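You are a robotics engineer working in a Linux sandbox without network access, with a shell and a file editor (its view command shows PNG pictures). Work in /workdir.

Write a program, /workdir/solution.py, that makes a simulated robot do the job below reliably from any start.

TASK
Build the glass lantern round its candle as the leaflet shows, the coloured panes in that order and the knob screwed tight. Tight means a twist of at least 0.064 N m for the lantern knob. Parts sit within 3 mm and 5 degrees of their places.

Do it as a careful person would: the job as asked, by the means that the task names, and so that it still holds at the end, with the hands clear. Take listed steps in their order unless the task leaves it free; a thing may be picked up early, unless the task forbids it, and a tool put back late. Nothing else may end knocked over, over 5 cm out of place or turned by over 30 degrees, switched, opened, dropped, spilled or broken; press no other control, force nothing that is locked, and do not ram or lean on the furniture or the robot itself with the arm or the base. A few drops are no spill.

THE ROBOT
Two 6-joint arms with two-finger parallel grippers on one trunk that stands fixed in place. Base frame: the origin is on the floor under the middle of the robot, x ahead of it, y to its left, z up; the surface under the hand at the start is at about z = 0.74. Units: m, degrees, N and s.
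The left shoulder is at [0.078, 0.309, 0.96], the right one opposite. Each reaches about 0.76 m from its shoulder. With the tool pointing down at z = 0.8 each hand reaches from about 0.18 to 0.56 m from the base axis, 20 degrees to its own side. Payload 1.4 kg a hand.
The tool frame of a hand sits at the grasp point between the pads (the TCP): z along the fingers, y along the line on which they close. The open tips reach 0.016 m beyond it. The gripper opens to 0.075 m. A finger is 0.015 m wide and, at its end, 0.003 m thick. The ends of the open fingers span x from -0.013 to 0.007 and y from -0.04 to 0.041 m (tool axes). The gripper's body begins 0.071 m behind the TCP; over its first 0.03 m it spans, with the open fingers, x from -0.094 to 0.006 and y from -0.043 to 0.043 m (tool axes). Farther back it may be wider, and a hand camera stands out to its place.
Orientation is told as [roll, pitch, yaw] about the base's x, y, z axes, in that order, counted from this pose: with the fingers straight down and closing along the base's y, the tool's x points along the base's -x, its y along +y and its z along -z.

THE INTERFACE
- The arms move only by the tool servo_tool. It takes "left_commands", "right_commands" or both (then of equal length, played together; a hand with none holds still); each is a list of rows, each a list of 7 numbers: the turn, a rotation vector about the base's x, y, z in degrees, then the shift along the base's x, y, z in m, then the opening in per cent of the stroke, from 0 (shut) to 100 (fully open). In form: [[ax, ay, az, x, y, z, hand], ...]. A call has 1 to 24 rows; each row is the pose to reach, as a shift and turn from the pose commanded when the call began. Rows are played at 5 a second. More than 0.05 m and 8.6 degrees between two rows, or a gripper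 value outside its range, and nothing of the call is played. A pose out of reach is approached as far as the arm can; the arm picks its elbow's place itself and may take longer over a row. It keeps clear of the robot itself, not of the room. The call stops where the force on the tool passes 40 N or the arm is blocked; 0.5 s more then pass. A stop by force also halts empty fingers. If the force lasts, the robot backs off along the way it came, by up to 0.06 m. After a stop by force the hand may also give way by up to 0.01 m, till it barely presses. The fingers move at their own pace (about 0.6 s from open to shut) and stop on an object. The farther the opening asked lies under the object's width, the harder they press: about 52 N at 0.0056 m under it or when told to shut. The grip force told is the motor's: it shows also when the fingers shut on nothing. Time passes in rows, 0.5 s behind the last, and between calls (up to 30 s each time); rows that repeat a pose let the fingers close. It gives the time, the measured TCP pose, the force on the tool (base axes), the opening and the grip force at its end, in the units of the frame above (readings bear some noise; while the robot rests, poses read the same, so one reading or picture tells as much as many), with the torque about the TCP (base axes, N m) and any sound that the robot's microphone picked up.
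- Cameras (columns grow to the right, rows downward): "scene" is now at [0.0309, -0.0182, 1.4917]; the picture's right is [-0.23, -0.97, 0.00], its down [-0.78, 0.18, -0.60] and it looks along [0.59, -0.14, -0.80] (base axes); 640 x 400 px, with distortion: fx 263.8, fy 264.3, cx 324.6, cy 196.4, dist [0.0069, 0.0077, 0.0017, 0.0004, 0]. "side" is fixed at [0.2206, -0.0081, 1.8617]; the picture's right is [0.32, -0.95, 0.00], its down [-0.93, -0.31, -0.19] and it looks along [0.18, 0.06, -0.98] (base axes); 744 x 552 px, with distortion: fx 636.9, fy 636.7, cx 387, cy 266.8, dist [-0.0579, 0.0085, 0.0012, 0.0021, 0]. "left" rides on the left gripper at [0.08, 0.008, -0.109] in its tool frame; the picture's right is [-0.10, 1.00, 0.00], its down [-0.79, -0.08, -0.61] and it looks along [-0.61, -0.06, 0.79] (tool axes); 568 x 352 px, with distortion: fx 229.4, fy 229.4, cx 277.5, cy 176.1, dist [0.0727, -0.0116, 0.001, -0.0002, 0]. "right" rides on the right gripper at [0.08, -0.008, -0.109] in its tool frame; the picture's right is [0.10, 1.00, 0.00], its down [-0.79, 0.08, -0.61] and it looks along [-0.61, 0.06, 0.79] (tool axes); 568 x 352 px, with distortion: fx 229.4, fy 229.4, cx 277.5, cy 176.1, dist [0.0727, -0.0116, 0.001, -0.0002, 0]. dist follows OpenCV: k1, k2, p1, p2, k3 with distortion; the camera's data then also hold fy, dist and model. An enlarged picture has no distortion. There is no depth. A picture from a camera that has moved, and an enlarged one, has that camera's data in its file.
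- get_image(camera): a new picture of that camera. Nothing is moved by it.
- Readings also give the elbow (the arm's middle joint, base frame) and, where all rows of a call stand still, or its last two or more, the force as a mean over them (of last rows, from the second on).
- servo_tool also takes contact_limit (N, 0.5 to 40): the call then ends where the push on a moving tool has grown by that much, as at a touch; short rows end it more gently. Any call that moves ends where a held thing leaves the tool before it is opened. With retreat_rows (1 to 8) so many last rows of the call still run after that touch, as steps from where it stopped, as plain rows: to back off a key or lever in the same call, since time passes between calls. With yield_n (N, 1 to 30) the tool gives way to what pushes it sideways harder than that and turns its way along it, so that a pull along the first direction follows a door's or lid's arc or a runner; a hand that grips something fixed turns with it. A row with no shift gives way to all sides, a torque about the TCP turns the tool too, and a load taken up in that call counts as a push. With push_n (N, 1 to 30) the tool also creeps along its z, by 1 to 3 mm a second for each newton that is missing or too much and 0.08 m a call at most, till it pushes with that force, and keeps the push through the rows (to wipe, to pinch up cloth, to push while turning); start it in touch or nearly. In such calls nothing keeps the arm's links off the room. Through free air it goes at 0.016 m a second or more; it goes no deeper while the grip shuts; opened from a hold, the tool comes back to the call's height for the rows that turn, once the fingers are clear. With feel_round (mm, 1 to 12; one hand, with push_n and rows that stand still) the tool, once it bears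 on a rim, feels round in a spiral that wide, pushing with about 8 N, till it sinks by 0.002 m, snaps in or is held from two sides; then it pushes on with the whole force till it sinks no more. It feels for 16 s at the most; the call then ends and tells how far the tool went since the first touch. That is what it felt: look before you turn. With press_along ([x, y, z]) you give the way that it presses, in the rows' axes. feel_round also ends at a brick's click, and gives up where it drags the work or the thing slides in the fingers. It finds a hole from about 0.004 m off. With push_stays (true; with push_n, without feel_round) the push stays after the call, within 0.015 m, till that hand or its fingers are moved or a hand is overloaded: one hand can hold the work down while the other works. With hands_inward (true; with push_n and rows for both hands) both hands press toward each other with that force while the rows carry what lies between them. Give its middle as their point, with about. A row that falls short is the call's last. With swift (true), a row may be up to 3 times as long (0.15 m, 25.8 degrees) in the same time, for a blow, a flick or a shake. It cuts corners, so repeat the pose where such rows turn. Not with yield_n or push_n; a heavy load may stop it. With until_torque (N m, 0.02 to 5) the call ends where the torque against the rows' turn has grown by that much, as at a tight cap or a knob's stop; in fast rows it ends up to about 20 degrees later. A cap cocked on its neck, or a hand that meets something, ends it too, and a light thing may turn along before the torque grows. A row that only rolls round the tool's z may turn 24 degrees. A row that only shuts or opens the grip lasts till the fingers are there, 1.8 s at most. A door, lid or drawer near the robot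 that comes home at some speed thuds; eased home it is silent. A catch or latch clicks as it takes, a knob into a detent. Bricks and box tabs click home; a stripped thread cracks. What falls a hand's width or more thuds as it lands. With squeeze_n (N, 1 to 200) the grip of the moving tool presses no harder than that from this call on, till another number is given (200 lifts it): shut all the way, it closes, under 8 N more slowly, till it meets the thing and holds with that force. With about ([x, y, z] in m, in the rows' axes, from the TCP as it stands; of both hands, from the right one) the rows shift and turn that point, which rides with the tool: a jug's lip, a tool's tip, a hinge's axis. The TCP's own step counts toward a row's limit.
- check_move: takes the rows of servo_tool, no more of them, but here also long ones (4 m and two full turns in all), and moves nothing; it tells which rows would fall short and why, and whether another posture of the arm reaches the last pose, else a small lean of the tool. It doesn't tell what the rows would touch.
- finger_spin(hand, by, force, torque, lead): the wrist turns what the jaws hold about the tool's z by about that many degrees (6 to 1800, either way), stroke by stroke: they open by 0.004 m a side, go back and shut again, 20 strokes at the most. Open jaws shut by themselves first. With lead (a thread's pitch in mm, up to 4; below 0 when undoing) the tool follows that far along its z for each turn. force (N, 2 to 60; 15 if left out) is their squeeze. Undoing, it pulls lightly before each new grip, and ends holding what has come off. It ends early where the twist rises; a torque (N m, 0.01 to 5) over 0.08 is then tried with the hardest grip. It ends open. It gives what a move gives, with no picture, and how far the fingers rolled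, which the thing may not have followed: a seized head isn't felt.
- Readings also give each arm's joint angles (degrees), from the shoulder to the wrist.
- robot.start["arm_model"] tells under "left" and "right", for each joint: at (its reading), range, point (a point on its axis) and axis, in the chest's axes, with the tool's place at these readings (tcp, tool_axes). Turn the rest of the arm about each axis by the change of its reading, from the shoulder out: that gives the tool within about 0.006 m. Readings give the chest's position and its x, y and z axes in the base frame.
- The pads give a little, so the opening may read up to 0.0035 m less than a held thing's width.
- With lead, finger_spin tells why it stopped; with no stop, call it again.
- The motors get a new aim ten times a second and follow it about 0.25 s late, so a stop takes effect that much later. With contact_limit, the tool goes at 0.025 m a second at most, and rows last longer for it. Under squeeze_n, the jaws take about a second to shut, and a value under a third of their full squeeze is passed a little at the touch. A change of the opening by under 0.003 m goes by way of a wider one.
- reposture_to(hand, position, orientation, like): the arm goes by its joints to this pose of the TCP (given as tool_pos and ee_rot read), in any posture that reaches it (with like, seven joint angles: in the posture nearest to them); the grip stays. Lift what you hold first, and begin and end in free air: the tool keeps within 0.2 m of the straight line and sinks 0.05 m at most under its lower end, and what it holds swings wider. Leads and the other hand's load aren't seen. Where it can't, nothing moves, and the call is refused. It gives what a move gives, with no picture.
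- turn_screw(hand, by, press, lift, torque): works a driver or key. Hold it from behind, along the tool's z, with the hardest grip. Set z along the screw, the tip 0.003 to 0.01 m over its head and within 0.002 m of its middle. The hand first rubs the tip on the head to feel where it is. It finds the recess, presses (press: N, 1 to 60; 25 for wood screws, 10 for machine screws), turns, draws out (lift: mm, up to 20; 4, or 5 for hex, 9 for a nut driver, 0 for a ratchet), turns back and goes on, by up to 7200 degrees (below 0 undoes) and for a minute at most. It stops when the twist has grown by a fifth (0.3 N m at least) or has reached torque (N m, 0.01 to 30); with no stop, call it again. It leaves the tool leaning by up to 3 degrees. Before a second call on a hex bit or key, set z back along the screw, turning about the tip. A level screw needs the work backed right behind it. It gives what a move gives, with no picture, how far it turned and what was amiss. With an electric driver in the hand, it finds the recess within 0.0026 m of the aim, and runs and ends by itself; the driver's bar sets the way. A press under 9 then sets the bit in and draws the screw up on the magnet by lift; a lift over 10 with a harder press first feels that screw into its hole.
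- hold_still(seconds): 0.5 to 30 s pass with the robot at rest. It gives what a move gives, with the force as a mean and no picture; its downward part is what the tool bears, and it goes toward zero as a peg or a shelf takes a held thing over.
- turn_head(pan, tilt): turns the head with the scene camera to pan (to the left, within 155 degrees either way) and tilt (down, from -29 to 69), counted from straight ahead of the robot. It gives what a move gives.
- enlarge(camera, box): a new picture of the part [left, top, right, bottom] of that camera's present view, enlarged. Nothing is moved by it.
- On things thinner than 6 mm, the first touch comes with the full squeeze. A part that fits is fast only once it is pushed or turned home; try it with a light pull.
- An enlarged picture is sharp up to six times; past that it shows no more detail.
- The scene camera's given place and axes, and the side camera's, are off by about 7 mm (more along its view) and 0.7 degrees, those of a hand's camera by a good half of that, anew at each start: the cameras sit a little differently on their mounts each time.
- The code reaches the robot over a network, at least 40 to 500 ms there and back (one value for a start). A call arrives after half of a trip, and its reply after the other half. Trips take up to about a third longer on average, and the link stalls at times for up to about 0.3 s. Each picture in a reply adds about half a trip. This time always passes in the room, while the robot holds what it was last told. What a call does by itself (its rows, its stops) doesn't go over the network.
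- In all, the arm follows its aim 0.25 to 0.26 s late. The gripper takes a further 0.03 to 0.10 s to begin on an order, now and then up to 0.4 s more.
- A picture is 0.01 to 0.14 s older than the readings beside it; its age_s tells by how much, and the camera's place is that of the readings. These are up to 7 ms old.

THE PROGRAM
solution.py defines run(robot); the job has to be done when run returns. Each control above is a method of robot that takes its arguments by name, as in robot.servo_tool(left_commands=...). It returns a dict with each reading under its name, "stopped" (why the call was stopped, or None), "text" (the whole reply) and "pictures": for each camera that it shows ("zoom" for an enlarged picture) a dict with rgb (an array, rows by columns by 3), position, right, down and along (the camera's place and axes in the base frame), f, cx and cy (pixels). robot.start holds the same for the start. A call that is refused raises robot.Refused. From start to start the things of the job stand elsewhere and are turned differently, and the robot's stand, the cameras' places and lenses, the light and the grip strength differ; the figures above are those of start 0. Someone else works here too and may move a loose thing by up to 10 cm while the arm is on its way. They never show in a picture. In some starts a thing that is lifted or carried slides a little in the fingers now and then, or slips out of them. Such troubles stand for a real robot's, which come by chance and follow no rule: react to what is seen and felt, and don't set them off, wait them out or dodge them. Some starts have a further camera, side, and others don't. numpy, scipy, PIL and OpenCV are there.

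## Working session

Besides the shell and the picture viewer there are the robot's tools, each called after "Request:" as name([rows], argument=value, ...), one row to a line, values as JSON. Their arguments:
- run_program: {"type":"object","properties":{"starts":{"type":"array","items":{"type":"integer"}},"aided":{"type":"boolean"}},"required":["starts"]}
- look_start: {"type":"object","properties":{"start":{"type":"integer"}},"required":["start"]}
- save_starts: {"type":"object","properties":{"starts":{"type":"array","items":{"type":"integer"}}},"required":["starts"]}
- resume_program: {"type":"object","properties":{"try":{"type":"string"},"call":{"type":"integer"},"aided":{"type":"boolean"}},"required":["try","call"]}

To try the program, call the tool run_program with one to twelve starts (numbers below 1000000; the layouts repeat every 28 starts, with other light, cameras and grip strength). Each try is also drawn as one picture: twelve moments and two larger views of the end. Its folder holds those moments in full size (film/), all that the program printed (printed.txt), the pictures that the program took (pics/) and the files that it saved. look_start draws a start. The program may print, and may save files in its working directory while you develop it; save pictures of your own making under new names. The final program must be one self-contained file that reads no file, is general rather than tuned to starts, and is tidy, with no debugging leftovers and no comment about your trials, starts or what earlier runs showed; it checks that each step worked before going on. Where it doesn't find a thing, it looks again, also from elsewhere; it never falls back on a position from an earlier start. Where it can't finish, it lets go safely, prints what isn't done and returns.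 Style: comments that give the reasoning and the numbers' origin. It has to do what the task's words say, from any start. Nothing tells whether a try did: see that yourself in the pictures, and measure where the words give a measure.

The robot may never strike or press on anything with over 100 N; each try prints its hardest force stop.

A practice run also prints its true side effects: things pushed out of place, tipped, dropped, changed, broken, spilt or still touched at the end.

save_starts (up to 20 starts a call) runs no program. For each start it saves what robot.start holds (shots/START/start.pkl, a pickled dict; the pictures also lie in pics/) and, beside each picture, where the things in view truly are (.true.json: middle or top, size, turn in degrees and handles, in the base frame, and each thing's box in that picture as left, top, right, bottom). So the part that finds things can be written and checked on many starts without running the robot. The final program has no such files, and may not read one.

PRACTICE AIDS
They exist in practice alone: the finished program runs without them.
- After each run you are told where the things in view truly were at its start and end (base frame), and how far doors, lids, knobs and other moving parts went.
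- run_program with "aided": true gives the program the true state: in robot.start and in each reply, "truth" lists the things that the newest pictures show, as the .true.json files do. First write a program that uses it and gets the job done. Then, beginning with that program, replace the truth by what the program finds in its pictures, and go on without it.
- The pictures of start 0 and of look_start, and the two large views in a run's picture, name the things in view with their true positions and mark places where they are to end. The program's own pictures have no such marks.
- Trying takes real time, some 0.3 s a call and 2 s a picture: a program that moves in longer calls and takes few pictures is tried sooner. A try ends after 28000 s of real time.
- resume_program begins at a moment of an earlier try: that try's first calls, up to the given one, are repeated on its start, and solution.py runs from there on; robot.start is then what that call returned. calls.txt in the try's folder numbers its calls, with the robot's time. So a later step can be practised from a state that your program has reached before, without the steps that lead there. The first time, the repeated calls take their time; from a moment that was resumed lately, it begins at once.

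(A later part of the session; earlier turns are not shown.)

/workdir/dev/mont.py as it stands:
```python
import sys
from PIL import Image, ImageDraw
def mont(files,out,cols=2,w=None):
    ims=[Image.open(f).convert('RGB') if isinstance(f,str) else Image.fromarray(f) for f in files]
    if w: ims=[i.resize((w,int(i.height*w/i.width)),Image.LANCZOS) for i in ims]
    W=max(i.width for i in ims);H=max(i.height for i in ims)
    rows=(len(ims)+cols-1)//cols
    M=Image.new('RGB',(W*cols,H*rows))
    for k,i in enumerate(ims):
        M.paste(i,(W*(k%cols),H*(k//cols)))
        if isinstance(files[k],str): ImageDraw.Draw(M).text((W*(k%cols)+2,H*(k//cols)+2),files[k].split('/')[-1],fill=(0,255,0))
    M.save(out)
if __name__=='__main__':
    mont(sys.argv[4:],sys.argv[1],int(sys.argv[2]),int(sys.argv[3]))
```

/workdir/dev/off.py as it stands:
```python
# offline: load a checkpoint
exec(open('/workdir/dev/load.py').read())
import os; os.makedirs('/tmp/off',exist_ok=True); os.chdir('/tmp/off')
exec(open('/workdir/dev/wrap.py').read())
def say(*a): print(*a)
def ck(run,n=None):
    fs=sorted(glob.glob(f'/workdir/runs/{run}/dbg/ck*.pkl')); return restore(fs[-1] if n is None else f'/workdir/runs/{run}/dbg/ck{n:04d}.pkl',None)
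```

```bash
cd /workdir; sed -n 1,290p src/70_job*
```

```text
# ---------------------------------------------------------------- the job

def stand_off(tool):
    """Where the open fingers are clear of the part that they hold at that pose."""
    return shifted(tool @ pose(p=(0, 0, -20 * MM)), 40 * MM * UP)


def standing(spots):
    """Poses on the table for rows of x, y and yaw."""
    spots = np.asarray(spots)
    T = np.tile(placed(0, 0, TABLE), (len(spots), 1, 1))
    T[:, :3, :3], T[:, :2, 3] = Rotation.from_rotvec(np.outer(spots[:, 2], UP)).as_matrix(), spots[:, :2]
    return T


SPOT_SCALE = np.array([1, 1, 0.1])    # the base's corners go 0.1 m per radian


class Part(Thing):
    """Sizes in mm. It is width wide between the fingers, whose pads go to one of the
    spots (x, z). Seated, it has the mouths of its sockets at marks, and it enters them
    if it is off by no more than slack (turns in degrees, shifts)."""

    def __init__(self, belief, name, shape, width, spots, marks, slack, sockets=()):
        super().__init__(belief, name, shape, sockets)
        self.width, self.opening = width * MM, (width + 18) * MM
        self.marks, self.depth = np.array(marks) * MM, marks[0][2] * MM
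        self.slack = spread(*slack)
        choices = np.array([(x * MM, z * MM, tilt * DEG) for x, z in spots for tilt in range(0, 71, 5)])
        self.grips = np.array([pose(turn([0, -tilt, 0]) @ TOOL_DOWN, (x, 0, z)) @ pose(p=-PAD)
                               for x, z, tilt in choices])
        # The first spot holds best, and at a tilt of 15 degrees the hand's camera sees most.
        self.costs = np.abs(choices - [*choices[0, :2], 15 * DEG]) @ [4, 6, 0.2]
        self.home = None    # the parent and the pose that it was taken from
        self.seat = None    # in the frame of the base
        self.seated = False


class Job(Scene):
    def __init__(self, robot):
        super().__init__(robot)
        belief = self.belief
        corners = rectangle(PITCH)
        self.base = Thing(belief, "base", base_shape(), [(x, y, BASE_TOP) for x, y in [(0, 0), *corners]])
        self.post_holder = Thing(belief, "post holder", block_shape(210, 52, 24))
        self.pane_holder = Thing(belief, "pane holder", block_shape(170, 120, 28))
        self.cup = Part(belief, "cup", cup_shape(), 47, [(0, 30)], [(0, 0, 16)],
                        ((2, 2, 20), (0.9, 0.9, 2)), [(0, 0, 32)])
        self.candle = Part(belief, "candle", candle_shape(), 38, [(0, 52)], [(0, 0, 27.5)],
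                           ((2, 2, 20), (0.9, 0.9, 2)))
        grooves = [(x, y, POST_TOP) for x, y in ((8, 0), (0, 8), (-8, 0), (0, -8))]
        self.posts = [Part(belief, f"post {k + 1}", post_shape(), 20, [(0, 112)], [(0, 0, TENON)],
                           (1.5, (0.9, 0.9, 2)), grooves + [(0, 0, POST_TOP + 10)]) for k in range(4)]
        self.panes = [Part(belief, colour + " pane", pane_shape(colour), PANE[1],
                           list(product((0, 20), (107, 115))), [(x, 0, 125) for x in (-47, 47)],
                           ((1.2, 0.8, 0.5), (0.7, 0.5, 2)))
                      for colour in ("blue", "green", "yellow", "red")]
        self.roof = Part(belief, "roof", roof_shape(), 33, [(0, 55)], [(x, y, 10) for x, y in corners],
                         ((1, 1, 0.7), (1, 1, 2)), [(0, 0, STUD_TOP)])
        self.knob = Part(belief, "knob", knob_shape(), 28, [(0, 17.5)], [(0, 0, STUD_TOP - CHIMNEY_TOP)],
                         ((2, 2, 20), (0.7, 0.7, 2)))
        for part, z in ((self.cup, 10), (self.candle, 14.5), (self.roof, 151), (self.knob, 215)):
            part.seat = placed(0, 0, z * MM)

    @property
    def parts(self):
        """In the leaflet's order."""
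        return [self.cup, self.candle, *self.posts, *self.panes, self.roof, self.knob]

    # ------------------------------------------------------------ finding the parts

    def search(self, thing):
        """Finds a thing with the head, else with each hand from over the table."""
        if self.find(thing, "scene"):
            return
        for arm in self.arms.values():
            for x in (0.5, 0.35):
                postures, eyes = self.viewpoints(arm, np.array([x, self.table[:, 1].mean() + 0.15 * SIDE[arm.hand],
                                                                TABLE + 0.1]), 60 * MM)
                if len(postures) and not arm.load:
                    self.travel(arm, postures[eyes[:, 2].argmax()])
                    found = self.find(thing, arm.hand)
                    self.park(arm)
                    if found:
                        return
        raise Trouble(f"the {thing.name} is not to be seen")

    def review(self):
        """Checks that what stands loose on the table is still in its place. Returns what isn't."""
        loose = [thing for thing in (self.base, self.pane_holder, self.post_holder, *self.parts)
                 if thing.parent is None]
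        known = [thing for thing in loose if thing.known]
        for thing, seen in zip(known, self.look("scene", known)):
            thing.known = seen or self.look("scene", [thing])[0] is not False
        return [thing for thing in loose if not thing.known]

    def survey(self):
        for arm in self.arms.values():
            self.park(arm)
        self.overview()
        for thing in (self.roof, self.base, self.pane_holder, self.post_holder):
            self.search(thing)
        for k, (post, pane) in enumerate(zip(self.posts, self.panes)):
            post.parent, pane.parent = self.post_holder, self.pane_holder
            post.reset(placed((k - 1.5) * 54 * MM, 0, 9 * MM), spread((0.3, 0.3, 2), 0.5))
            pane.reset(placed((k - 1.5) * 40 * MM, 0, 8 * MM, 90 * DEG), spread((2, 0.2, 0.5), (1, 0.5, 0.3)))
            post.known = pane.known = True
        for thing in (self.candle, self.cup, self.knob):
            self.search(thing)
        for arm in self.arms.values():
            self.calibrate(arm, self.base)
            self.park(arm)
        self.read_colours()
        self.share_out_corners()

    def read_colours(self):
        self.look("scene", self.panes)
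        view = self.picture("scene", np.concatenate([pane.hull for pane in self.panes]))
        face = np.mgrid[-45:46:5, 0:1, 70:120:5].reshape(3, -1).T * MM
        slots = [view.index(view.pixels(apply(inv(self.cameras["scene"].pose) @ pane.pose, face)))
                 for pane in self.panes]
        votes = np.array([[view.mask(pane.shape.colour)[slot].mean() for slot in slots] for pane in self.panes])
        order = max(permutations(range(4)), key=lambda order: votes[range(4), order].sum())
        for pane, T in zip(self.panes, [self.panes[k].value for k in order]):
            pane.reset(T, spread((2, 0.2, 0.5), (1, 0.5, 0.3)))

    # ------------------------------------------------------------ planning

    def share_out_corners(self):
        """The far corners come first, so that no hand has to reach over a standing
        post, and each gets the post that is best taken there."""
        seats = [placed(x * MM, y * MM, (BASE_TOP - TENON) * MM) for x, y in rectangle(PITCH)]
        hand = min(SIDE, key=lambda hand: norm(self.post_holder.pose[:3, 3] - shoulder(hand)))
        seats.sort(key=lambda seat: -norm((self.base.pose @ seat)[:3, 3] - shoulder(hand)))
        for k, seat in enumerate(seats):
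            for post in self.posts[k:]:
                post.seat = seat
            self.posts[k:] = sorted(self.posts[k:], key=lambda post: -self.plan(post)[0])

    def share_out_sides(self, first):
        """The base looks alike from all four sides, so the leaflet's ring may begin at any."""
        for pane in self.panes:
            side = first + PANES_FROM_ABOVE.index(pane.shape.colour)
            pane.seat = placed(0, 0, 0, side * np.pi / 2) @ placed(0, PITCH / 2 * MM, BASE_TOP * MM)

    def ease(self, arm, tools, opening, lift):
        """How well the hand gets to each of the tool poses, and from there lift
        higher: 1 with room all round, under 0 if it can't."""
        postures = arm.posture(np.stack([tools, stand_off(tools), shifted(tools, UP * (lift + HOP))], -3))
        ease = (arm.room(postures).min(-1) - 2 * DEG) / (15 * DEG)
        reached = ease > 0
        if reached.any():
            gaps = self.clearance(arm, postures[reached].reshape(-1, 6), opening, alone=True).reshape(-1, 3).min(1)
            ease[reached] = np.where(gaps > 1 * MM, ease[reached].clip(0, 1) * (gaps / (4 * MM)).clip(0, 1) ** 0.5, -1)
        return ease

    def seating_ease(self, arm, part, grips):
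        """The ease at the part's seat for each of its turns and each of the grips."""
        ease = self.ease(arm, (self.base.pose @ part.seat @ part.turns)[:, None] @ grips, part.opening, part.depth)
        if part is self.knob:    # it must go on clockwise from there, by 60 degrees or better 120
            onward = np.minimum.accumulate([np.roll(ease, k, 0) for k in range(9)])
            ease = np.where(onward[4] > 0, onward[4:].clip(0).mean(0), -1)
        return ease

    def best_turn(self, arm, tools, ease):
        """Among equally easy tool poses, the one with the straightest wrist."""
        return np.argmax(ease - 0.05 * np.nan_to_num(norm(arm.posture(tools)[:, 4:], axis=1)))

    def plan(self, part):
        """The ease, arm and grip with which the part is best taken to its seat."""
        options = []
        for arm in self.arms.values():
            tools = (part.pose @ part.turns)[:, None] @ part.grips
            take = self.ease(arm, tools, part.opening, 25 * MM)
            both = take.max(0)
            both[both > 0] = np.minimum(both[both > 0], self.seating_ease(arm, part, part.grips[both > 0]).max(0))
            both *= 1 - part.costs
            g = np.argmax(both)
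            options.append((both[g], arm, part.turns[self.best_turn(arm, tools[:, g], take[:, g])] @ part.grips[g]))
        return max(options, key=lambda option: option[0])

    def outlook(self, T, least):
        """The ease of the hardest step to come with the base at T, and the side where the
        ring should then begin. It gives up as soon as that falls under least."""
        real, self.base.value, options = self.base.value, T, []
        rest = [(part, part.parent, part.value) for part in self.parts if not part.seated]
        for first in range(4):
            self.share_out_sides(first)
            ease = 1
            for part, _, _ in rest:
                if ease > least:
                    ease = min(ease, self.plan(part)[0])
                    part.parent, part.value = self.base, part.seat
            for part, part.parent, part.value in rest:
                pass
            options.append((ease, first))
            least = max(least, ease)
        self.base.value = real
        return max(options, key=lambda option: option[0])

    def elbow_room(self, spots):
        """The gap round the base at each of the spots (x, y, yaw)."""
        rim = carried(standing(spots), self.base.shape.hull[self.base.shape.hull[:, 2] == 0] + 8 * MM * UP)
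        gaps = [thing.shape.distance(apply(inv(thing.pose), rim)) for thing in self.things
                if thing.parent is None and thing is not self.base]
        return np.min(gaps + [self.on_table(rim) + 10 * MM], (0, 2))

    def stations(self):
        """Ways along which the base can slide, first to where a hand best reaches over all its sides."""
        steps = np.mgrid[-26:5, -16:19, -10:11].reshape(3, -1).T * 10 * MM
        steps = steps[np.argsort(norm(steps, axis=1))]
        spots = self.spot() + steps / SPOT_SCALE
        gaps = self.elbow_room(spots)
        free = gaps >= min(5 * MM, gaps[0])
        spots, tree = spots[free], KDTree(steps[free])
        tight = 1 + (10 * MM / gaps[free].clip(3 * MM)) ** 2
        lengths, before = dijkstra(tree.sparse_distance_matrix(tree, 18 * MM, output_type="coo_matrix").multiply(tight),
                                   indices=0, return_predecessors=True)
        arm = min(self.arms.values(), key=lambda arm: norm(self.pane_holder.pose[:3, 3] - shoulder(arm.hand)))
        self.share_out_sides(0)
        room = np.full(len(spots), 30 * DEG)
        for pane in self.panes:
            tools = standing(spots)[:, None, None] @ (pane.seat @ pane.turns)[:, None] @ pane.grips[-9:-1:2]
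            both = [arm.room(arm.posture(shifted(tools, UP * z))) for z in (0, pane.depth + HOP)]
            room = np.minimum(room, np.min(both, 0).max((1, 2)))
        merit = room - norm(spots[:, :2] - shoulder(arm.hand)[:2], axis=1) - 0.3 * lengths
        for _ in range(60):
            way = [merit.argmax()]
            if np.isfinite(merit.max()):
                while way[0]:
                    way.insert(0, before[way[0]])
                yield spots[way]
            merit[norm((spots - spots[way[-1]]) * SPOT_SCALE, axis=1) < 22 * MM] = -np.inf

    def handle(self, way):
        """The ease, arm, post and grip with which the base is best drawn along the way."""
        real, options = self.base.value, []
        spots = standing([*way[::4], way[-1]])
        for arm, post in product(self.arms.values(), self.posts):
            grips = (post.turns[:, None] @ post.grips).reshape(-1, 4, 4)
            ease = 1 - np.tile(post.costs, len(post.turns))
            for self.base.value in spots:
                ease[ease > 0] = np.minimum(ease[ease > 0], self.ease(arm, post.pose @ grips[ease > 0], post.opening, 0))
            options.append((ease.max(), arm, post, grips[ease.argmax()]))
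        self.base.value = real
        return max(options, key=lambda option: option[0])

    def spot(self):
        return np.r_[self.base.pose[:2, 3], heading(self.base.pose)]

    def plan_station(self):
        """The way along which the base is best moved before the panes go in; None if it may stay."""
        best, choice = max(self.outlook(self.base.pose, 0)[0], 0), None
        for way in self.stations() if best < 0.6 else []:
            ease = self.outlook(standing(way)[-1], best)[0]
            if ease > best and self.handle(way)[0] > 0.2:
                best, choice = ease, way
            if best > 0.6:
                break
        return choice

    # ------------------------------------------------------------ handling

    def grasp(self, arm, part, grip):
        self.park(self.other(arm))
        arm.opening = part.opening
        self.travel(arm, arm.posture(stand_off(part.pose @ grip)))
        part.unsettle(1, 1)
        slack = spread(3, (2.5, 2, 2.5))
        for count in range(6):    # someone may move it at any time, so the last act is a look
            if not self.look(arm.hand, [part])[0]:
                raise Trouble(f"the {part.name} is not where it was")
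            if count == 0:
                arm.glide(part.pose @ grip)
                arm.learn(arm.posture(part.pose @ grip), 0.8)
            elif norm(arm.miss(part.pose @ grip, np.eye(4), slack)[0]) < 1 + 0.2 * count:
                break
            else:
                arm.land(part.pose @ grip, np.eye(4), slack)
        else:
            raise Trouble(f"the fingers do not get round the {part.name}")
        arm.grip(0, squeeze_n=200)
        if not arm.holds(part):
            raise Trouble(f"the fingers missed the {part.name}")

    def lift(self, arm, height):
        goal = shifted(arm.pose, height * UP)
        for _ in range(3):    # friction and the load take up part of the first try
```

```bash
cd /workdir; sed -n 290,570p src/70_job*
```

```text
        for _ in range(3):    # friction and the load take up part of the first try
            if goal[2, 3] - arm.pose[2, 3] > 12 * MM:
                arm.pursue(goal, 8 * MM)
        arm.trim = (arm.command - arm.motors) * [0, 1, 1, 1, 0, 0]

    def take(self, part):
        ease, arm, grip = self.plan(part)
        if ease <= 0:
            raise Trouble(f"neither hand can take the {part.name} to its place")
        self.grasp(arm, part, grip)
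        arm.load, part.home = part, (part.parent, part.value)
        part.ride_on(arm)
        part.loosen(np.diag(spread(1, 1) ** 2))

    def goal(self, part):
        """The part's seat as its sockets really stand, and the things that bear them."""
        T = self.base.pose @ part.seat
        sockets = [(thing, point) for thing in [self.base] + [p for p in self.parts if p.seated and p is not part]
                   for point in apply(inv(T) @ thing.pose, thing.sockets)]
        guides, points = zip(*[min(sockets, key=lambda socket: norm(socket[1] - mark)) for mark in part.marks])
        gaps = points - part.marks
        yaw = np.cross(part.marks, gaps)[:, 2].sum() / ((part.marks[:, :2] ** 2).sum() + 1e-9)
        return T @ placed(*gaps.mean(0), yaw), list(guides)

    def height(self, part):
        return (inv(self.goal(part)[0]) @ part.pose)[2, 3]

    def entered(self, part):
        """Whether the part is in its sockets, however little."""
        T = inv(self.goal(part)[0]) @ part.pose
        return (norm(T[:2, 3]) < 10 * MM and T[2, 2] > np.cos(10 * DEG)
                and -5 * MM < T[2, 3] < part.depth - min(3 * MM, part.depth / 6))

    def misplaced(self, part):
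        """How far the part is from its seat, as a share of the task's 3 mm and 5 degrees."""
        T = inv(part.likest(self.base.pose @ part.seat, part.pose)) @ part.pose
        angles = turn_vector(T[:3, :3])[:3 if part.shape.symmetry else 2]
        return max(norm(apply(T, part.shape.middle) - part.shape.middle) / (3 * MM), norm(angles) / (5 * DEG))

    def sight(self, part, cameras, strict=True):
        """Looks at the part and at what it goes into."""
        goal, guides = self.goal(part)
        things = list(dict.fromkeys([self.base, *guides, part]))
        focus = np.r_[part.hull, apply(goal, part.shape.hull), self.base.hull]
        verdicts = [self.look(camera, things, focus) for camera in cameras]
        for thing, seen in zip(things, zip(*verdicts)):
            if strict and False in seen and True not in seen:
                raise Trouble(f"the {thing.name} is not where it should be")

    def measure(self, arm, part):
        """Looks at the held part and its sockets, with the other hand from further
        places, until the doubt is under half of the slack."""
        other = self.other(arm)
        for count in range(3):
            self.sight(part, [arm.hand, "scene", other.hand])
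            goal, guides = self.goal(part)
            levers = [goal[:3, :3] @ adjoint(pose(p=-tip))[3:] for tip in part.marks * [1, 1, 0]]
            doubts = np.array([A @ part.doubt(guide) @ A.T for A, guide in zip(levers, guides)])
            slack = goal[:3, :3].T / part.slack[3:, None]
            worst = np.sqrt(np.diagonal(slack @ doubts @ slack.T, 0, 1, 2).max())
            if worst < 0.6 or count == 2 or not self.watch(other, apply(goal, part.marks), doubts, slack):
                break

    def hover(self, arm, part, offset, slack, tries):
        """Lands the part at the offset from the mouths of its sockets until it is within slack, or touches."""
        def aim():
            return self.goal(part)[0] @ pose(p=offset + part.depth * UP), part.value, slack

        for count in range(tries):
            arm.land(*aim())
            if self.height(part) < part.depth + 0.3 * MM:
                return
            if norm(arm.miss(*aim())[0]) < 1.3 + count / tries:
                self.sight(part, [arm.hand, "scene", self.other(arm).hand])
                if norm(arm.miss(*aim())[0]) < 1 + count / tries:
                    return

    def bring(self, arm, part):
        self.look(arm.hand, [part])
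        self.park(self.other(arm))
        grip = inv(part.value)
        ease = self.seating_ease(arm, part, grip[None])[:, 0]
        part.seat = part.seat @ part.turns[self.best_turn(arm, self.base.pose @ part.seat @ part.turns @ grip, ease)]
        self.travel(arm, arm.posture(self.goal(part)[0] @ placed(0, 0, part.depth + HOP) @ grip))
        part.loosen(part.jolt() / 4)
        self.base.unsettle(0.3, 0.5)
        self.sight(part, [arm.hand, "scene"])

    def enter(self, arm, part):
        # The first landings may be a centimetre out, so they stay well clear.
        self.hover(arm, part, 16 * MM * UP, part.slack * [3, 3, 3, 3, 3, 1.2], 4)
        for attempt in range(12):
            self.measure(arm, part)
            # Should the aim be off by a steady amount, later tries go round about it.
            aside = circle(5)[2 * attempt % 5] * part.slack[3:5] * (attempt > 1)
            self.hover(arm, part, np.r_[aside, 4 * MM], part.slack, 8)
            arm.dip(13 * MM, part.value)
            if self.height(part) < part.depth + 2 * MM:    # a slide in the fingers reads like that too
                part.loosen(part.jolt() / 16)
                self.sight(part, [arm.hand, "scene", self.other(arm).hand], strict=False)
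                if self.entered(part):
                    return
            arm.dip(-HOP, part.value)
            for thing in (part, *self.goal(part)[1]):
                thing.loosen(thing.jolt() / 100)
        raise Trouble(f"the {part.name} does not go in")

    def lower(self, arm, part):
        stalls = 0
        while (before := self.height(part)) > 2 * MM and stalls < 2:
            step = min(25 * MM, before + 2 * MM)
            arm.pursue(self.base.pose @ part.seat @ placed(0, 0, before - step) @ inv(part.value))
            stalls += before - self.height(part) < step / 3
        if before > 4 * MM:
            raise Trouble(f"the {part.name} jams")

    def let_go(self, arm, part):
        arm.glide(arm.pose)    # takes the strain off, or the hand would spring aside
        arm.load = None
        part.ride_on(self.base)
        arm.trim[:] = 0
        arm.grip(part.opening)
        part.loosen(np.diag(spread(1, 1) ** 2))
        arm.glide(stand_off(arm.pose))

    def shift_base(self, way):
        """Draws the base along the way by one of its posts."""
        _, arm, post, grip = self.handle(way)
        self.grasp(arm, post, grip)
        hold = inv(self.base.pose) @ arm.pose
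        for _ in range(len(way) + 8):
            gaps = norm(((way - self.spot() + np.pi) % (2 * np.pi) - np.pi) * SPOT_SCALE, axis=1)
            if gaps[-1] < 5 * MM:
                break
            ahead = standing([way[np.minimum(gaps.argmin() + [1, 2], len(way) - 1)].mean(0)])[0]
            arm.pursue(ahead @ hold, 4 * MM)
            self.base.value = ahead
            self.base.unsettle(5, 10)
            if not any([self.look(camera, [self.base])[0] for camera in (arm.hand, "scene")]):
                raise Trouble("the base is lost from sight")
        self.let_go(arm, post)

    def make_room(self):
        way = self.plan_station()
        if way is not None:
            self.shift_base(way)
            for part in self.parts[:6]:
                part.loosen(part.jolt() / 16)
        self.share_out_sides(self.outlook(self.base.pose, 0)[1])

    def screw(self, arm, knob):
        """Turns the knob down stroke by stroke, with the hand swinging round it."""
        grip, facing = inv(knob.value), heading(knob.pose)

        def postures(yaws, press=0):
            return arm.posture(np.array([placed(*knob.pose[:3, 3] - press * UP, facing + yaw) @ grip for yaw in yaws]))

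        def reach(limit):
            yaws = np.linspace(0, limit, 16)
            clear = (arm.room(postures(yaws)) > 10 * DEG) & (self.clearance(arm, postures(yaws), STROKE) > 3 * MM)
            return yaws[np.cumprod(clear[1:]).sum()]

        def stroke(start, end, back, squeeze):
            """Returns the twist that is felt at its end."""
            arm.grip(0, squeeze_n=squeeze)
            if not arm.holds(knob):
                raise Trouble("the fingers missed the knob")
            arm.follow(postures(np.linspace(start, end, 30), 2 * MM), 24 * MM)
            twist = arm.reply[arm.hand + "_ft_torque"][2]
            arm.grip(knob.opening + 8 * MM)
            arm.follow(postures(np.linspace(end, back, 30)))
            arm.learn(postures([back])[0], 0.5)
            self.roof.unsettle(1, 2)
            knob.loosen(np.diag(spread(0.3, (0.1, 0.1, 0.7)) ** 2))
            self.sight(knob, [arm.hand, "scene"])
            return twist

        self.park(self.other(arm))
        first, last = reach(75 * DEG), reach(-75 * DEG)
        arm.load = None
        knob.ride_on(self.roof)
        free = [stroke(0, last, first, 10)]
        while self.height(knob) > 0.45 * MM and len(free) < 3000 * DEG / (first - last):
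            free.append(stroke(first, last, first, 10))
        self.tighten(arm, stroke, free, first, last)

    def place(self, part):
        if not isinstance(part.parent, Arm):
            self.take(part)
            if not self.entered(part):
                self.lift(part.parent, 50 * MM)
        arm = part.parent
        if not self.entered(part):
            self.bring(arm, part)
            self.enter(arm, part)
        part.seat = part.likest(part.seat, inv(self.base.pose) @ part.pose)
        if part is self.knob:
            self.screw(arm, part)
        else:
            self.lower(arm, part)
        self.let_go(arm, part)
        self.base.unsettle(0.3, 0.5)
        self.sight(part, self.cameras)
        if self.misplaced(part) > 1.3:
            raise Trouble(f"the {part.name} does not sit right")
        part.seated = True

    # ------------------------------------------------------------ when things go wrong

    def draw_back(self, arm):
        """Takes the hand out of whatever it was doing."""
        arm.grip(arm.opening)
        part = arm.load
        if part and norm((self.goal(part)[0] - part.pose)[:2, 3]) < 30 * MM:
            self.lift(arm, part.depth + HOP - self.height(part))
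        elif not part:
            arm.trim[:] = 0
            arm.glide(arm.pose)
            arm.grip(arm.opening or arm.width + 18 * MM)
            for T in (stand_off(arm.pose), shifted(stand_off(arm.pose), 50 * MM * UP)):
                if arm.room(arm.posture(T)) > 0 and T[2, 3] < TABLE + 0.32:
                    arm.glide(T)

    def recover(self, part):
        for arm in self.arms.values():
            if arm.load and not arm.holds(arm.load):
                arm.load = None
                part.ride_on(None)
                part.known = False
            self.draw_back(arm)
        for thing in self.review():    # before the arms sweep past it, if it shows
            if thing is not part or not part.home:
                self.find(thing, "scene")
        for arm in self.arms.values():
            self.park(arm)
        for thing in self.review():
            if thing is not part:
                self.search(thing)
        if isinstance(part.parent, Arm):
            return
        # It may be where it was last seen, or have fallen back or into its seat.
        places = [(part.parent, part.value)] * part.known + [part.home, (self.base, part.seat)] * bool(part.home)
        for part.parent, T in places:
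            part.reset(T, spread(0.5, 0.5))
            part.loosen(part.jolt())
            part.known = self.look("scene", [part])[0] is not False
            if part.known:
                break
        else:
            self.search(part)
        part.seated = part is not self.knob and part.seat is not None and self.misplaced(part) < 1

    def finish(self):
        for part in self.parts:
            for attempt in range(5):
                try:
                    if attempt and not part.seated:
                        self.recover(part)
                    if not part.seated:
                        if self.review():
                            raise Trouble("something has been moved")
                        if part is self.panes[0] and not isinstance(part.parent, Arm):
                            self.make_room()
                        self.place(part)
                except Trouble as trouble:
                    print(f"At the {part.name}: {trouble}.")
            if not part.seated:
                return

    def build(self):
        self.survey()
        self.finish()


def run(robot):
    Job(robot).build()
```

```bash
cd /workdir; for s in 38 13 33; do echo == $s; grep -E " R |ROBOT" runs/023_start$s/log.txt | cut -c1-220; tail -3 runs/023_start$s/log.txt | cut -c1-250; done
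```

```text
== 38
883 t1621 R free 17 0.03058823529411765 0.027326046233733962 75.0 -55.0
890 t1638 R 10 0.11 0.21014573236011191 -67.9442872162891
897 t1655 R 10 0.1 0.21289970765114852 -67.94507511913831
904 t1672 R 10 0.11 0.20024889763758935 -67.94599413476455
910 t1683 R 6 0.07 0.20085714783124597 -67.94666410892566
916 t1693 R 10 0.09 0.16869809760855503 -67.94731775320707
922 t1704 R 15 0.17 0.16901381496714496 -67.94842261745316
928 t1714 R 15 0.12 0.18089195007831016 -67.9491189658973
934 t1725 R 22 0.24 0.1321342562949912 -67.95063177910895
940 t1736 R 22 0.21 0.15307394355335013 -67.95163328181695
946 t1746 R 32 0.37 0.17484282540891627 -67.95249422138784
952 t1755 R 32 0.39 0.16122061234624674 -67.95360598430746
958 t1765 R 50 0.43 0.17486387051313113 -67.95468749534423
964 t1774 R 50 0.49 0.15276108528317067 -67.95576261153994
975 t1791   look scene base:0.79/106[-0.0 -0.0 0.0 | -0.1 0.0 -0.0] roof:0.86/361[0.0 0.0 0.0 | -0.0 0.1 0.0] knob:None
975 t1791   off [0.4 0.0 1.9 | -0.0 -0.6 0.0] mis 0.49 sd [0.44 0.33 3.17 0.17 0.47 0.09]
975 t1791 END cpu 105
== 13
1095 t1974 R free 16 0.02875 0.021758618981911514 59.99999999999999 -75.0
1102 t1992 R 10 0.11 0.11262397627831433 13.021038826810399
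1109 t2009 R 10 0.1 0.06916432925729854 13.021395442479209
1116 t2026 R 10 0.09 0.08625247632509936 13.020781523799696
1122 t2036 R 6 0.12 0.05053211825856163 13.019433705087224
1128 t2046 R 10 0.12 0.04479046806304954 13.01750295047203
1134 t2056 R 15 0.21 0.04202147325671479 13.015951095755339
1140 t2067 R 15 0.16 0.049898471336073946 13.015647477870173
1146 t2076 R 22 0.2 0.06393140321170332 13.01395082909094
1152 t2086 R 22 0.16 0.03714445424307655 13.013426287329738
1158 t2096 R 32 0.34 0.033473841597686516 13.013707760649657
1164 t2105 R 32 0.33 0.02847870303890332 13.013503968379842
1170 t2114 R 50 0.5 0.00650922197320547 13.012418839720638
1176 t2123 R 50 0.53 0.01887324655569511 13.012039649093335
1187 t2139   look scene base:0.76/92[0.0 -0.0 -0.0 | -0.1 -0.2 -0.0] roof:0.89/271[0.0 0.0 -0.0 | 0.0 -0.1 0.0] knob:None
1187 t2139   off [0.3 0.5 3.7 | -0.1 -0.6 -0.0] mis 0.42 sd [0.49 0.34 3.73 0.1  0.57 0.12]
1187 t2139 END cpu 118
== 33
343 t534    ROBOT servo_tool stopped in row 5 (left hand): the arm was blocked; the commanded pose is now the measured one left joints allow a turn about the tool's z of: [70.0, -170.0] / stops so far: 1 / stopped in row
991 t1702 R free 23 0.03217391304347827 0.01999054596969156 20.0 -75.0
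997 t1716 R 10 0.06 0.19707381591582696 5.46435162012426
1003 t1730 R 10 0.12 0.17311305716538605 5.4639583234905995
1009 t1744 R 10 0.12 0.20870598014111064 5.463371313379024
1015 t1754 R 6 0.11 0.2060307018248997 5.462433914318575
1021 t1765 R 10 0.09 0.25302054535636387 5.462582834081749
1027 t1775 R 15 0.2 0.22886311575909257 5.4616785875533385
1033 t1785 R 15 0.16 0.20193198586915262 5.462027166951908
1039 t1795 R 22 0.26 0.19766027021517196 5.462295123299494
1045 t1805 R 22 0.25 0.1971813917732712 5.462047500101997
1051 t1814 R 32 0.25 0.21949385471764504 5.461971843745528
1057 t1823 R 32 0.26 0.22019062086919838 5.460954669338538
1063 t1832 R 50 0.5 0.24722889635231393 5.460610469719305
1069 t1841 R 50 0.49 0.18694532657770324 5.459430831308418
1080 t1857   look scene base:0.96/93[-0.0 -0.0 -0.0 | 0.1 -0.1 -0.0] roof:0.92/473[-0.0 0.0 0.0 | -0.0 -0.0 0.0] knob:0.84/104[-0.0 -0.1 -0.0 | 0.0 -0.0 0.1]
1080 t1857   off [-0.2 -0.2 4.1 | -0.0 -0.2 0.1] mis 0.57 sd [0.35 0.37 3.96 0.13 0.12 0.11]
1080 t1857 END cpu 101
```

```bash
cd /workdir; for s in 0 58 23 36 26 38 13 33; do echo == $s; grep -E "TROUBLE|END|Traceback" runs/023_start$s/log.txt | cut -c1-160; done; du -sh runs; df -h /workdir | tail -1
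```

```text
== 0
391 t668 TROUBLE in place blue pane : neither hand can take the blue pane to its place
489 t773 TROUBLE in place blue pane : neither hand can take the blue pane to its place
587 t880 TROUBLE in place blue pane : neither hand can take the blue pane to its place
685 t986 TROUBLE in place blue pane : neither hand can take the blue pane to its place
783 t1095 TROUBLE in place blue pane : neither hand can take the blue pane to its place
783 t1095 END cpu 65
== 58
49 t100 TROUBLE in bring left cup : out of the left arm's reach
313 t635 TROUBLE in lower left post 3 : the post 3 jams
342 t689 TROUBLE in lower left post 3 : the post 3 jams
373 t750 TROUBLE in lower left post 3 : the post 3 jams
408 t837 TROUBLE in lower left post 3 : the post 3 jams
450 t919 TROUBLE in lower left post 3 : the post 3 jams
450 t919 END cpu 42
== 23
45 t96 TROUBLE in place cup : the right arm stopped: stopped in row 11 (right hand): the held thing left the tool; the commanded pose is now the measured one
65 t134 TROUBLE in place cup : the cup is not where it was
82 t158 TROUBLE in place cup : neither hand can take the cup to its place
106 t218 TROUBLE in place cup : the fingers do not get round the cup
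119 t239 TROUBLE in place cup : neither hand can take the cup to its place
119 t239 END cpu 10
== 36
179 t326 TROUBLE in place post 4 : the fingers do not get round the post 4
386 t660 TROUBLE in shift_base : the right arm stopped: stopped in row 5 (right hand): the arm was blocked; the commanded pose is now the measured one
504 t782 TROUBLE in place blue pane : the right arm stopped: stopped in row 11 (right hand): the held thing left the tool; the commanded pose is now the measure
615 t876 TROUBLE in place blue pane : neither hand can take the blue pane to its place
805 t1168 TROUBLE in place green pane : the fingers do not get round the green pane
816 t1182 TROUBLE in recover green pane : no clear way for the right arm
820 t1190 TROUBLE in recover green pane : out of the right arm's reach
824 t1193 TROUBLE in recover green pane : out of the right arm's reach
828 t1197 TROUBLE in recover green pane : out of the right arm's reach
828 t1197 END cpu 71
== 26
630 t1028 TROUBLE in place knob : neither hand can take the knob to its place
642 t1043 TROUBLE in place knob : neither hand can take the knob to its place
652 t1050 TROUBLE in place knob : neither hand can take the knob to its place
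662 t1057 TROUBLE in place knob : neither hand can take the knob to its place
672 t1064 TROUBLE in place knob : neither hand can take the knob to its place
672 t1064 END cpu 69
== 38
249 t443 TROUBLE in shift_base : the fingers do not get round the post 3
384 t649 TROUBLE in enter left blue pane : no clear way for the right arm
745 t1306 TROUBLE in screw left knob : the fingers missed the knob
975 t1791 END cpu 105
== 13
825 t1427 TROUBLE in enter left roof : the post 2 is not where it should be
855 t1480 TROUBLE in enter left roof : the post 2 is not where it should be
887 t1531 TROUBLE in enter left roof : the post 2 is not where it should be
964 t1678 TROUBLE in screw left knob : the fingers missed the knob
1187 t2139 END cpu 118
== 33
102 t172 TROUBLE in lower right candle : the candle jams
343 t534 TROUBLE in shift_base : the left arm stopped: stopped in row 5 (left hand): the arm was blocked; the commanded pose is now the measured one
650 t1046 TROUBLE in place red pane : the fingers do not get round the red pane
688 t1108 TROUBLE in place red pane : the fingers do not get round the red pane
784 t1266 TROUBLE in enter right roof : the post 1 is not where it should be
1080 t1857 END cpu 101
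2.9G	runs
/dev/vda        252G  4.5G   77G   6% /
```

```bash
cd /workdir; ls runs/023_start0 | head -20; grep -nE "CHECKPOINT" runs/023_start0/log.txt | head -30; ls runs/023_start0/film | head -20; cat dev/plan28.py dev/load.py
```

```text
calls.txt
dbg
film
film.png
log.txt
pics
printed.txt
solution.py
27:37 t65 CHECKPOINT place cup
34:43 t79 CHECKPOINT bring right cup
88:75 t152 CHECKPOINT place candle
98:84 t171 CHECKPOINT bring right candle
147:114 t220 CHECKPOINT place post 1
157:123 t241 CHECKPOINT bring right post 1
231:171 t327 CHECKPOINT place post 2
241:180 t349 CHECKPOINT bring right post 2
286:208 t393 CHECKPOINT recover post 3
300:228 t417 CHECKPOINT place post 3
310:238 t444 CHECKPOINT bring right post 3
352:264 t484 CHECKPOINT place post 4
364:276 t517 CHECKPOINT bring left post 4
409:303 t569 CHECKPOINT make_room
497:391 t668 CHECKPOINT place blue pane
499:391 t668 CHECKPOINT recover blue pane
508:403 t683 CHECKPOINT make_room
595:489 t773 CHECKPOINT place blue pane
597:489 t773 CHECKPOINT recover blue pane
606:501 t789 CHECKPOINT make_room
693:587 t880 CHECKPOINT place blue pane
695:587 t880 CHECKPOINT recover blue pane
704:599 t896 CHECKPOINT make_room
791:685 t986 CHECKPOINT place blue pane
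793:685 t986 CHECKPOINT recover blue pane
802:697 t1002 CHECKPOINT make_room
889:783 t1095 CHECKPOINT place blue pane
00_0s.png
01_37s.png
02_76s.png
03_122s.png
04_186s.png
05_268s.png
06_374s.png
07_512s.png
08_701s.png
09_821s.png
10_965s.png
11_1095s.png
exec(open('/workdir/dev/off.py').read())
import types
def layout(s):
    th={}
    for f in glob.glob(f'/workdir/shots/{s}/pics/*.true.json'):
        for t in json.load(open(f))['things']:
            if 'size' in t: th[(t['name'],tuple(t['centre']))]=t
    return list(th.values())
def tp(t): return placed(*t['centre'][:2],t['foot_top_z'][0],t['yaw']*DEG)
def make(s):
    J=Job(types.SimpleNamespace(start=pickle.load(open(f'/workdir/shots/{s}/start.pkl','rb'))))
    th=layout(s);g=lambda n:[t for t in th if n in t['name']]
    m=lambda L,d=0:placed(*np.mean([t['centre'][:2] for t in L],0),.74,(L[0]['yaw']+d)*DEG)
    for t,T in ((J.base,tp(g('lantern base')[0])),(J.roof,tp(g('lantern roof')[0])),(J.knob,tp(g('lantern knob')[0])),(J.cup,tp(g('brass candle')[0])),(J.candle,tp(g('cream')[0])),(J.post_holder,m(g('grooved'))),(J.pane_holder,m(g('glass pane'),90))): t.value=T; t.known=True
    for k,p in enumerate(J.posts): p.parent=J.post_holder;p.value=placed((k-1.5)*.054,0,.009);p.known=True
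    for p in J.panes: p.parent=J.pane_holder;p.value=inv(J.pane_holder.value)@tp(g(p.shape.colour+' glass')[0]);p.known=True
    H=np.concatenate([t.hull for t in J.things]);lo,hi=H.min(0),H.max(0)
    J.leaflet.value=placed(hi[0]+.095,(lo[1]+hi[1])/2,.74);J.leaflet.known=True
    J.table=cv2.boxPoints(((float(min(lo[0]-.02,.26)+.3),float((lo[1]+hi[1])/2)),(.6,float(hi[1]-lo[1]+.04)),0))
    for a in J.arms.values(): a.motors=np.array([60*SIDE[a.hand],-15,10,-25,0,0])*DEG
    J.share_out_corners(); return J
if __name__=='__main__':
  for s in map(int,sys.argv[1:]):
    J=make(s);o=[];t0=time.time()
    for p in J.parts:
        if p is J.panes[0]:
            t1=time.time();w=J.plan_station()
            if w is not None:
                h=J.handle(w);o.append('[%d legs %d %d %d° dL%d h%.1f%s %.0fs]'%(len(w)-1,*((w[-1]-w[0])/[MM,MM,DEG]),norm(w[-1][:2]-[.06,.3])/MM,h[0],h[1].hand[0],time.time()-t1));J.base.value=standing(w)[-1]
            else:o.append('[stay %.0fs]'%(time.time()-t1))
            J.share_out_sides(J.outlook(J.base.pose,0)[1])
        e,a,g=J.plan(p);o.append('%s%.1f/%d'%(a.hand[0],e,round(np.arccos(-g[2,2])/DEG)));p.parent=J.base;p.value=p.seat;p.seated=True
    print(s,*o,flush=True)
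import glob as _g, sys, pickle, json, time
sys.path.insert(0,'/workdir/dev')
for _f in sorted(_g.glob('/workdir/src/*.py')): exec(compile(open(_f).read(),_f,'exec'))
from mont import mont
import glob
np.set_printoptions(precision=2,suppress=True,linewidth=200)
def draw(view,fits,k=1):
    im=cv2.resize(view.rgb,None,fx=k,fy=k,interpolation=cv2.INTER_CUBIC)
    for f in fits:
        if f is None: continue
        for p,g in zip(f.pixels,f.good): cv2.circle(im,tuple(np.rint(((p+.5)*k-.5)*16).astype(int)),12,(0,255,0) if g else (255,0,255),-1,cv2.LINE_AA,4)
    return im
```

```bash
cd /workdir; sed -n 409,497p runs/023_start0/log.txt | cut -c1-150 | awk 'NR<26 || NR>78'
```

```text
303 t569 CHECKPOINT make_room
303 t569 > shift_base
303 t569 > grasp right post 3 tilt 15 pad [  0.   0. 112.] q [ 25.  42. -18. -36.  -7. -31.]
305 t580   move l [ 184  539 1069] err [2.2 1.9 0.5] dq [-0.19  0.41 -0.33 -0.28  0.02  0.08] w38.3 F [0.4, 0.6, -0.1]
307 t586   move r [ 474 -107  930] err [ 1.  -2.1  3.3] dq [-0.51 -0.73  0.52 -0.42  0.62  0.15] w38.2 F [0.0, 0.2, 0.2]
308 t586   look right post_3:0.98/303[0.1 -0.0 -0.1 | -0.1 0.6 -0.1]
309 t590   move r [ 478 -105  872] err [ 0.1 -0.3  4.2] dq [-0.05 -0.47 -0.16  0.38 -0.01 -0.07] w38.2 F [-0.1, -0.3, -0.2]
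310 t590   look right post_3:1.00/198[-0.0 0.0 -0.1 | -0.2 -0.3 -0.1]
311 t595   land .234.6 [0.1 -0.0 0.3 | -0.5 0.2 0.7] trim [ 0.4  0.7 -0.  -0.1 -0.4  0.1]
312 t595   look right post_3:0.99/203[0.0 -0.0 -0.0 | 0.1 -0.1 -0.1]
314 t599   pursue r [ 475 -104  866] err [10.9  0.1 -0. ] [ 0.2 -1.7 -0.2] F [2.5, 0.3, 1.6] [0.0, -0.08, 0.03]
315 t599   look right base:0.93/96[0.0 -0.0 -0.1 | 14.2 2.7 0.0]
316 t599   look scene base:1.00/85[-0.0 0.0 -0.1 | 0.6 -1.3 -0.0]
317 t602   pursue r [ 472 -104  866] err [ 8.   0.  -0.3] [-0.1 -2.3 -0.2] F [3.0, -0.4, 0.1] [-0.05, -0.22, 0.06]
318 t602   look right base:0.97/97[-0.0 0.1 -0.1 | 12.6 1.6 -0.4]
319 t602   look scene base:0.99/84[0.0 0.0 0.0 | 1.7 -0.3 -0.0]
320 t605   pursue r [ 472 -105  867] err [ 8.1 -0.5  0.6] [-0.  -2.3 -0.4] F [2.0, -1.0, -0.3] [-0.04, -0.31, 0.01]
321 t605   look right base:0.93/100[0.0 0.0 -0.1 | 12.9 1.1 -0.0]
322 t605   look scene base:0.42/97[0.0 -0.0 0.0 | 0.2 0.1 0.0] JUMP-base:0.99/87[0.0 0.0 0.1 | 1.8 0.5 0.0]
323 t608   pursue r [ 471 -104  867] err [7.3 0.1 0.8] [-0.1 -1.8 -0.4] F [4.4, -1.2, 0.0] [-0.05, -0.38, 0.08]
324 t608   look right base:0.97/96[-0.0 0.0 -0.1 | 12.3 1.5 -0.0]
325 t608   look scene base:0.46/91[0.0 -0.0 0.0 | 0.6 -0.2 0.0] JUMP-base:0.99/80[0.0 0.0 -0.0 | 2.3 0.0 -0.0]
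326 t611   pursue r [ 469 -104  867] err [5.4 0.5 1. ] [-0.2 -1.  -0. ] F [3.5, 0.3, -0.4] [-0.03, -0.4, 0.06]
327 t611   look right base:0.97/94[-0.0 0.0 -0.1 | 11.7 1.5 -0.1]
328 t611   look scene base:0.36/96[0.0 -0.0 0.0 | 0.4 -0.3 -0.0] JUMP-base:0.98/81[0.0 0.0 -0.1 | 2.8 -0.1 -0.0]
382 t655   look scene base:0.37/84[0.0 -0.0 -0.0 | 1.3 -0.9 -0.0] JUMP-base:0.99/79[0.0 0.0 -0.1 | 3.5 -0.8 -0.0]
383 t657   pursue r [ 464 -104  867] err [0.2 0.6 0.8] [ 0.3 -0.1 -0. ] F [5.2, 2.2, 5.8] [0.22, -0.27, 0.15]
384 t657   look right base:0.98/90[-0.0 0.0 -0.2 | 10.7 1.9 -0.2]
385 t657   look scene base:0.38/84[0.0 -0.0 0.0 | 2.0 -0.7 -0.0] JUMP-base:1.00/81[0.0 0.0 -0.1 | 3.3 -0.6 -0.0]
386 t660   pursue r [ 464 -104  867] err [0.2 0.4 0.6] [ 0.3 -0.1 -0.1] F [5.7, 1.6, 5.9] [0.13, -0.25, 0.17]
387 t660   look right base:0.98/92[-0.0 0.0 -0.2 | 10.9 1.7 -0.2]
388 t660   look scene base:0.54/83[0.0 -0.0 -0.0 | 2.3 -0.5 0.0] JUMP-base:1.00/81[0.0 0.0 -0.1 | 3.1 -0.5 -0.0]
388 t660 > let_go right post 3
389 t664   move r [ 467 -103  868] err [3.2 0.9 1.1] dq [ 0.01  0.01 -0.21 -0.55 -0.18  0.27] w19.2 F [1.1, -0.3, 2.7]
391 t668   move r [ 460 -106  918] err [-1.  -3.  -9.4] dq [-0.31  0.68  0.97 -0.58  0.1   0.13] w38.2 F [0.5, -0.3, 0.7]
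391 t668 CHECKPOINT place blue pane
```

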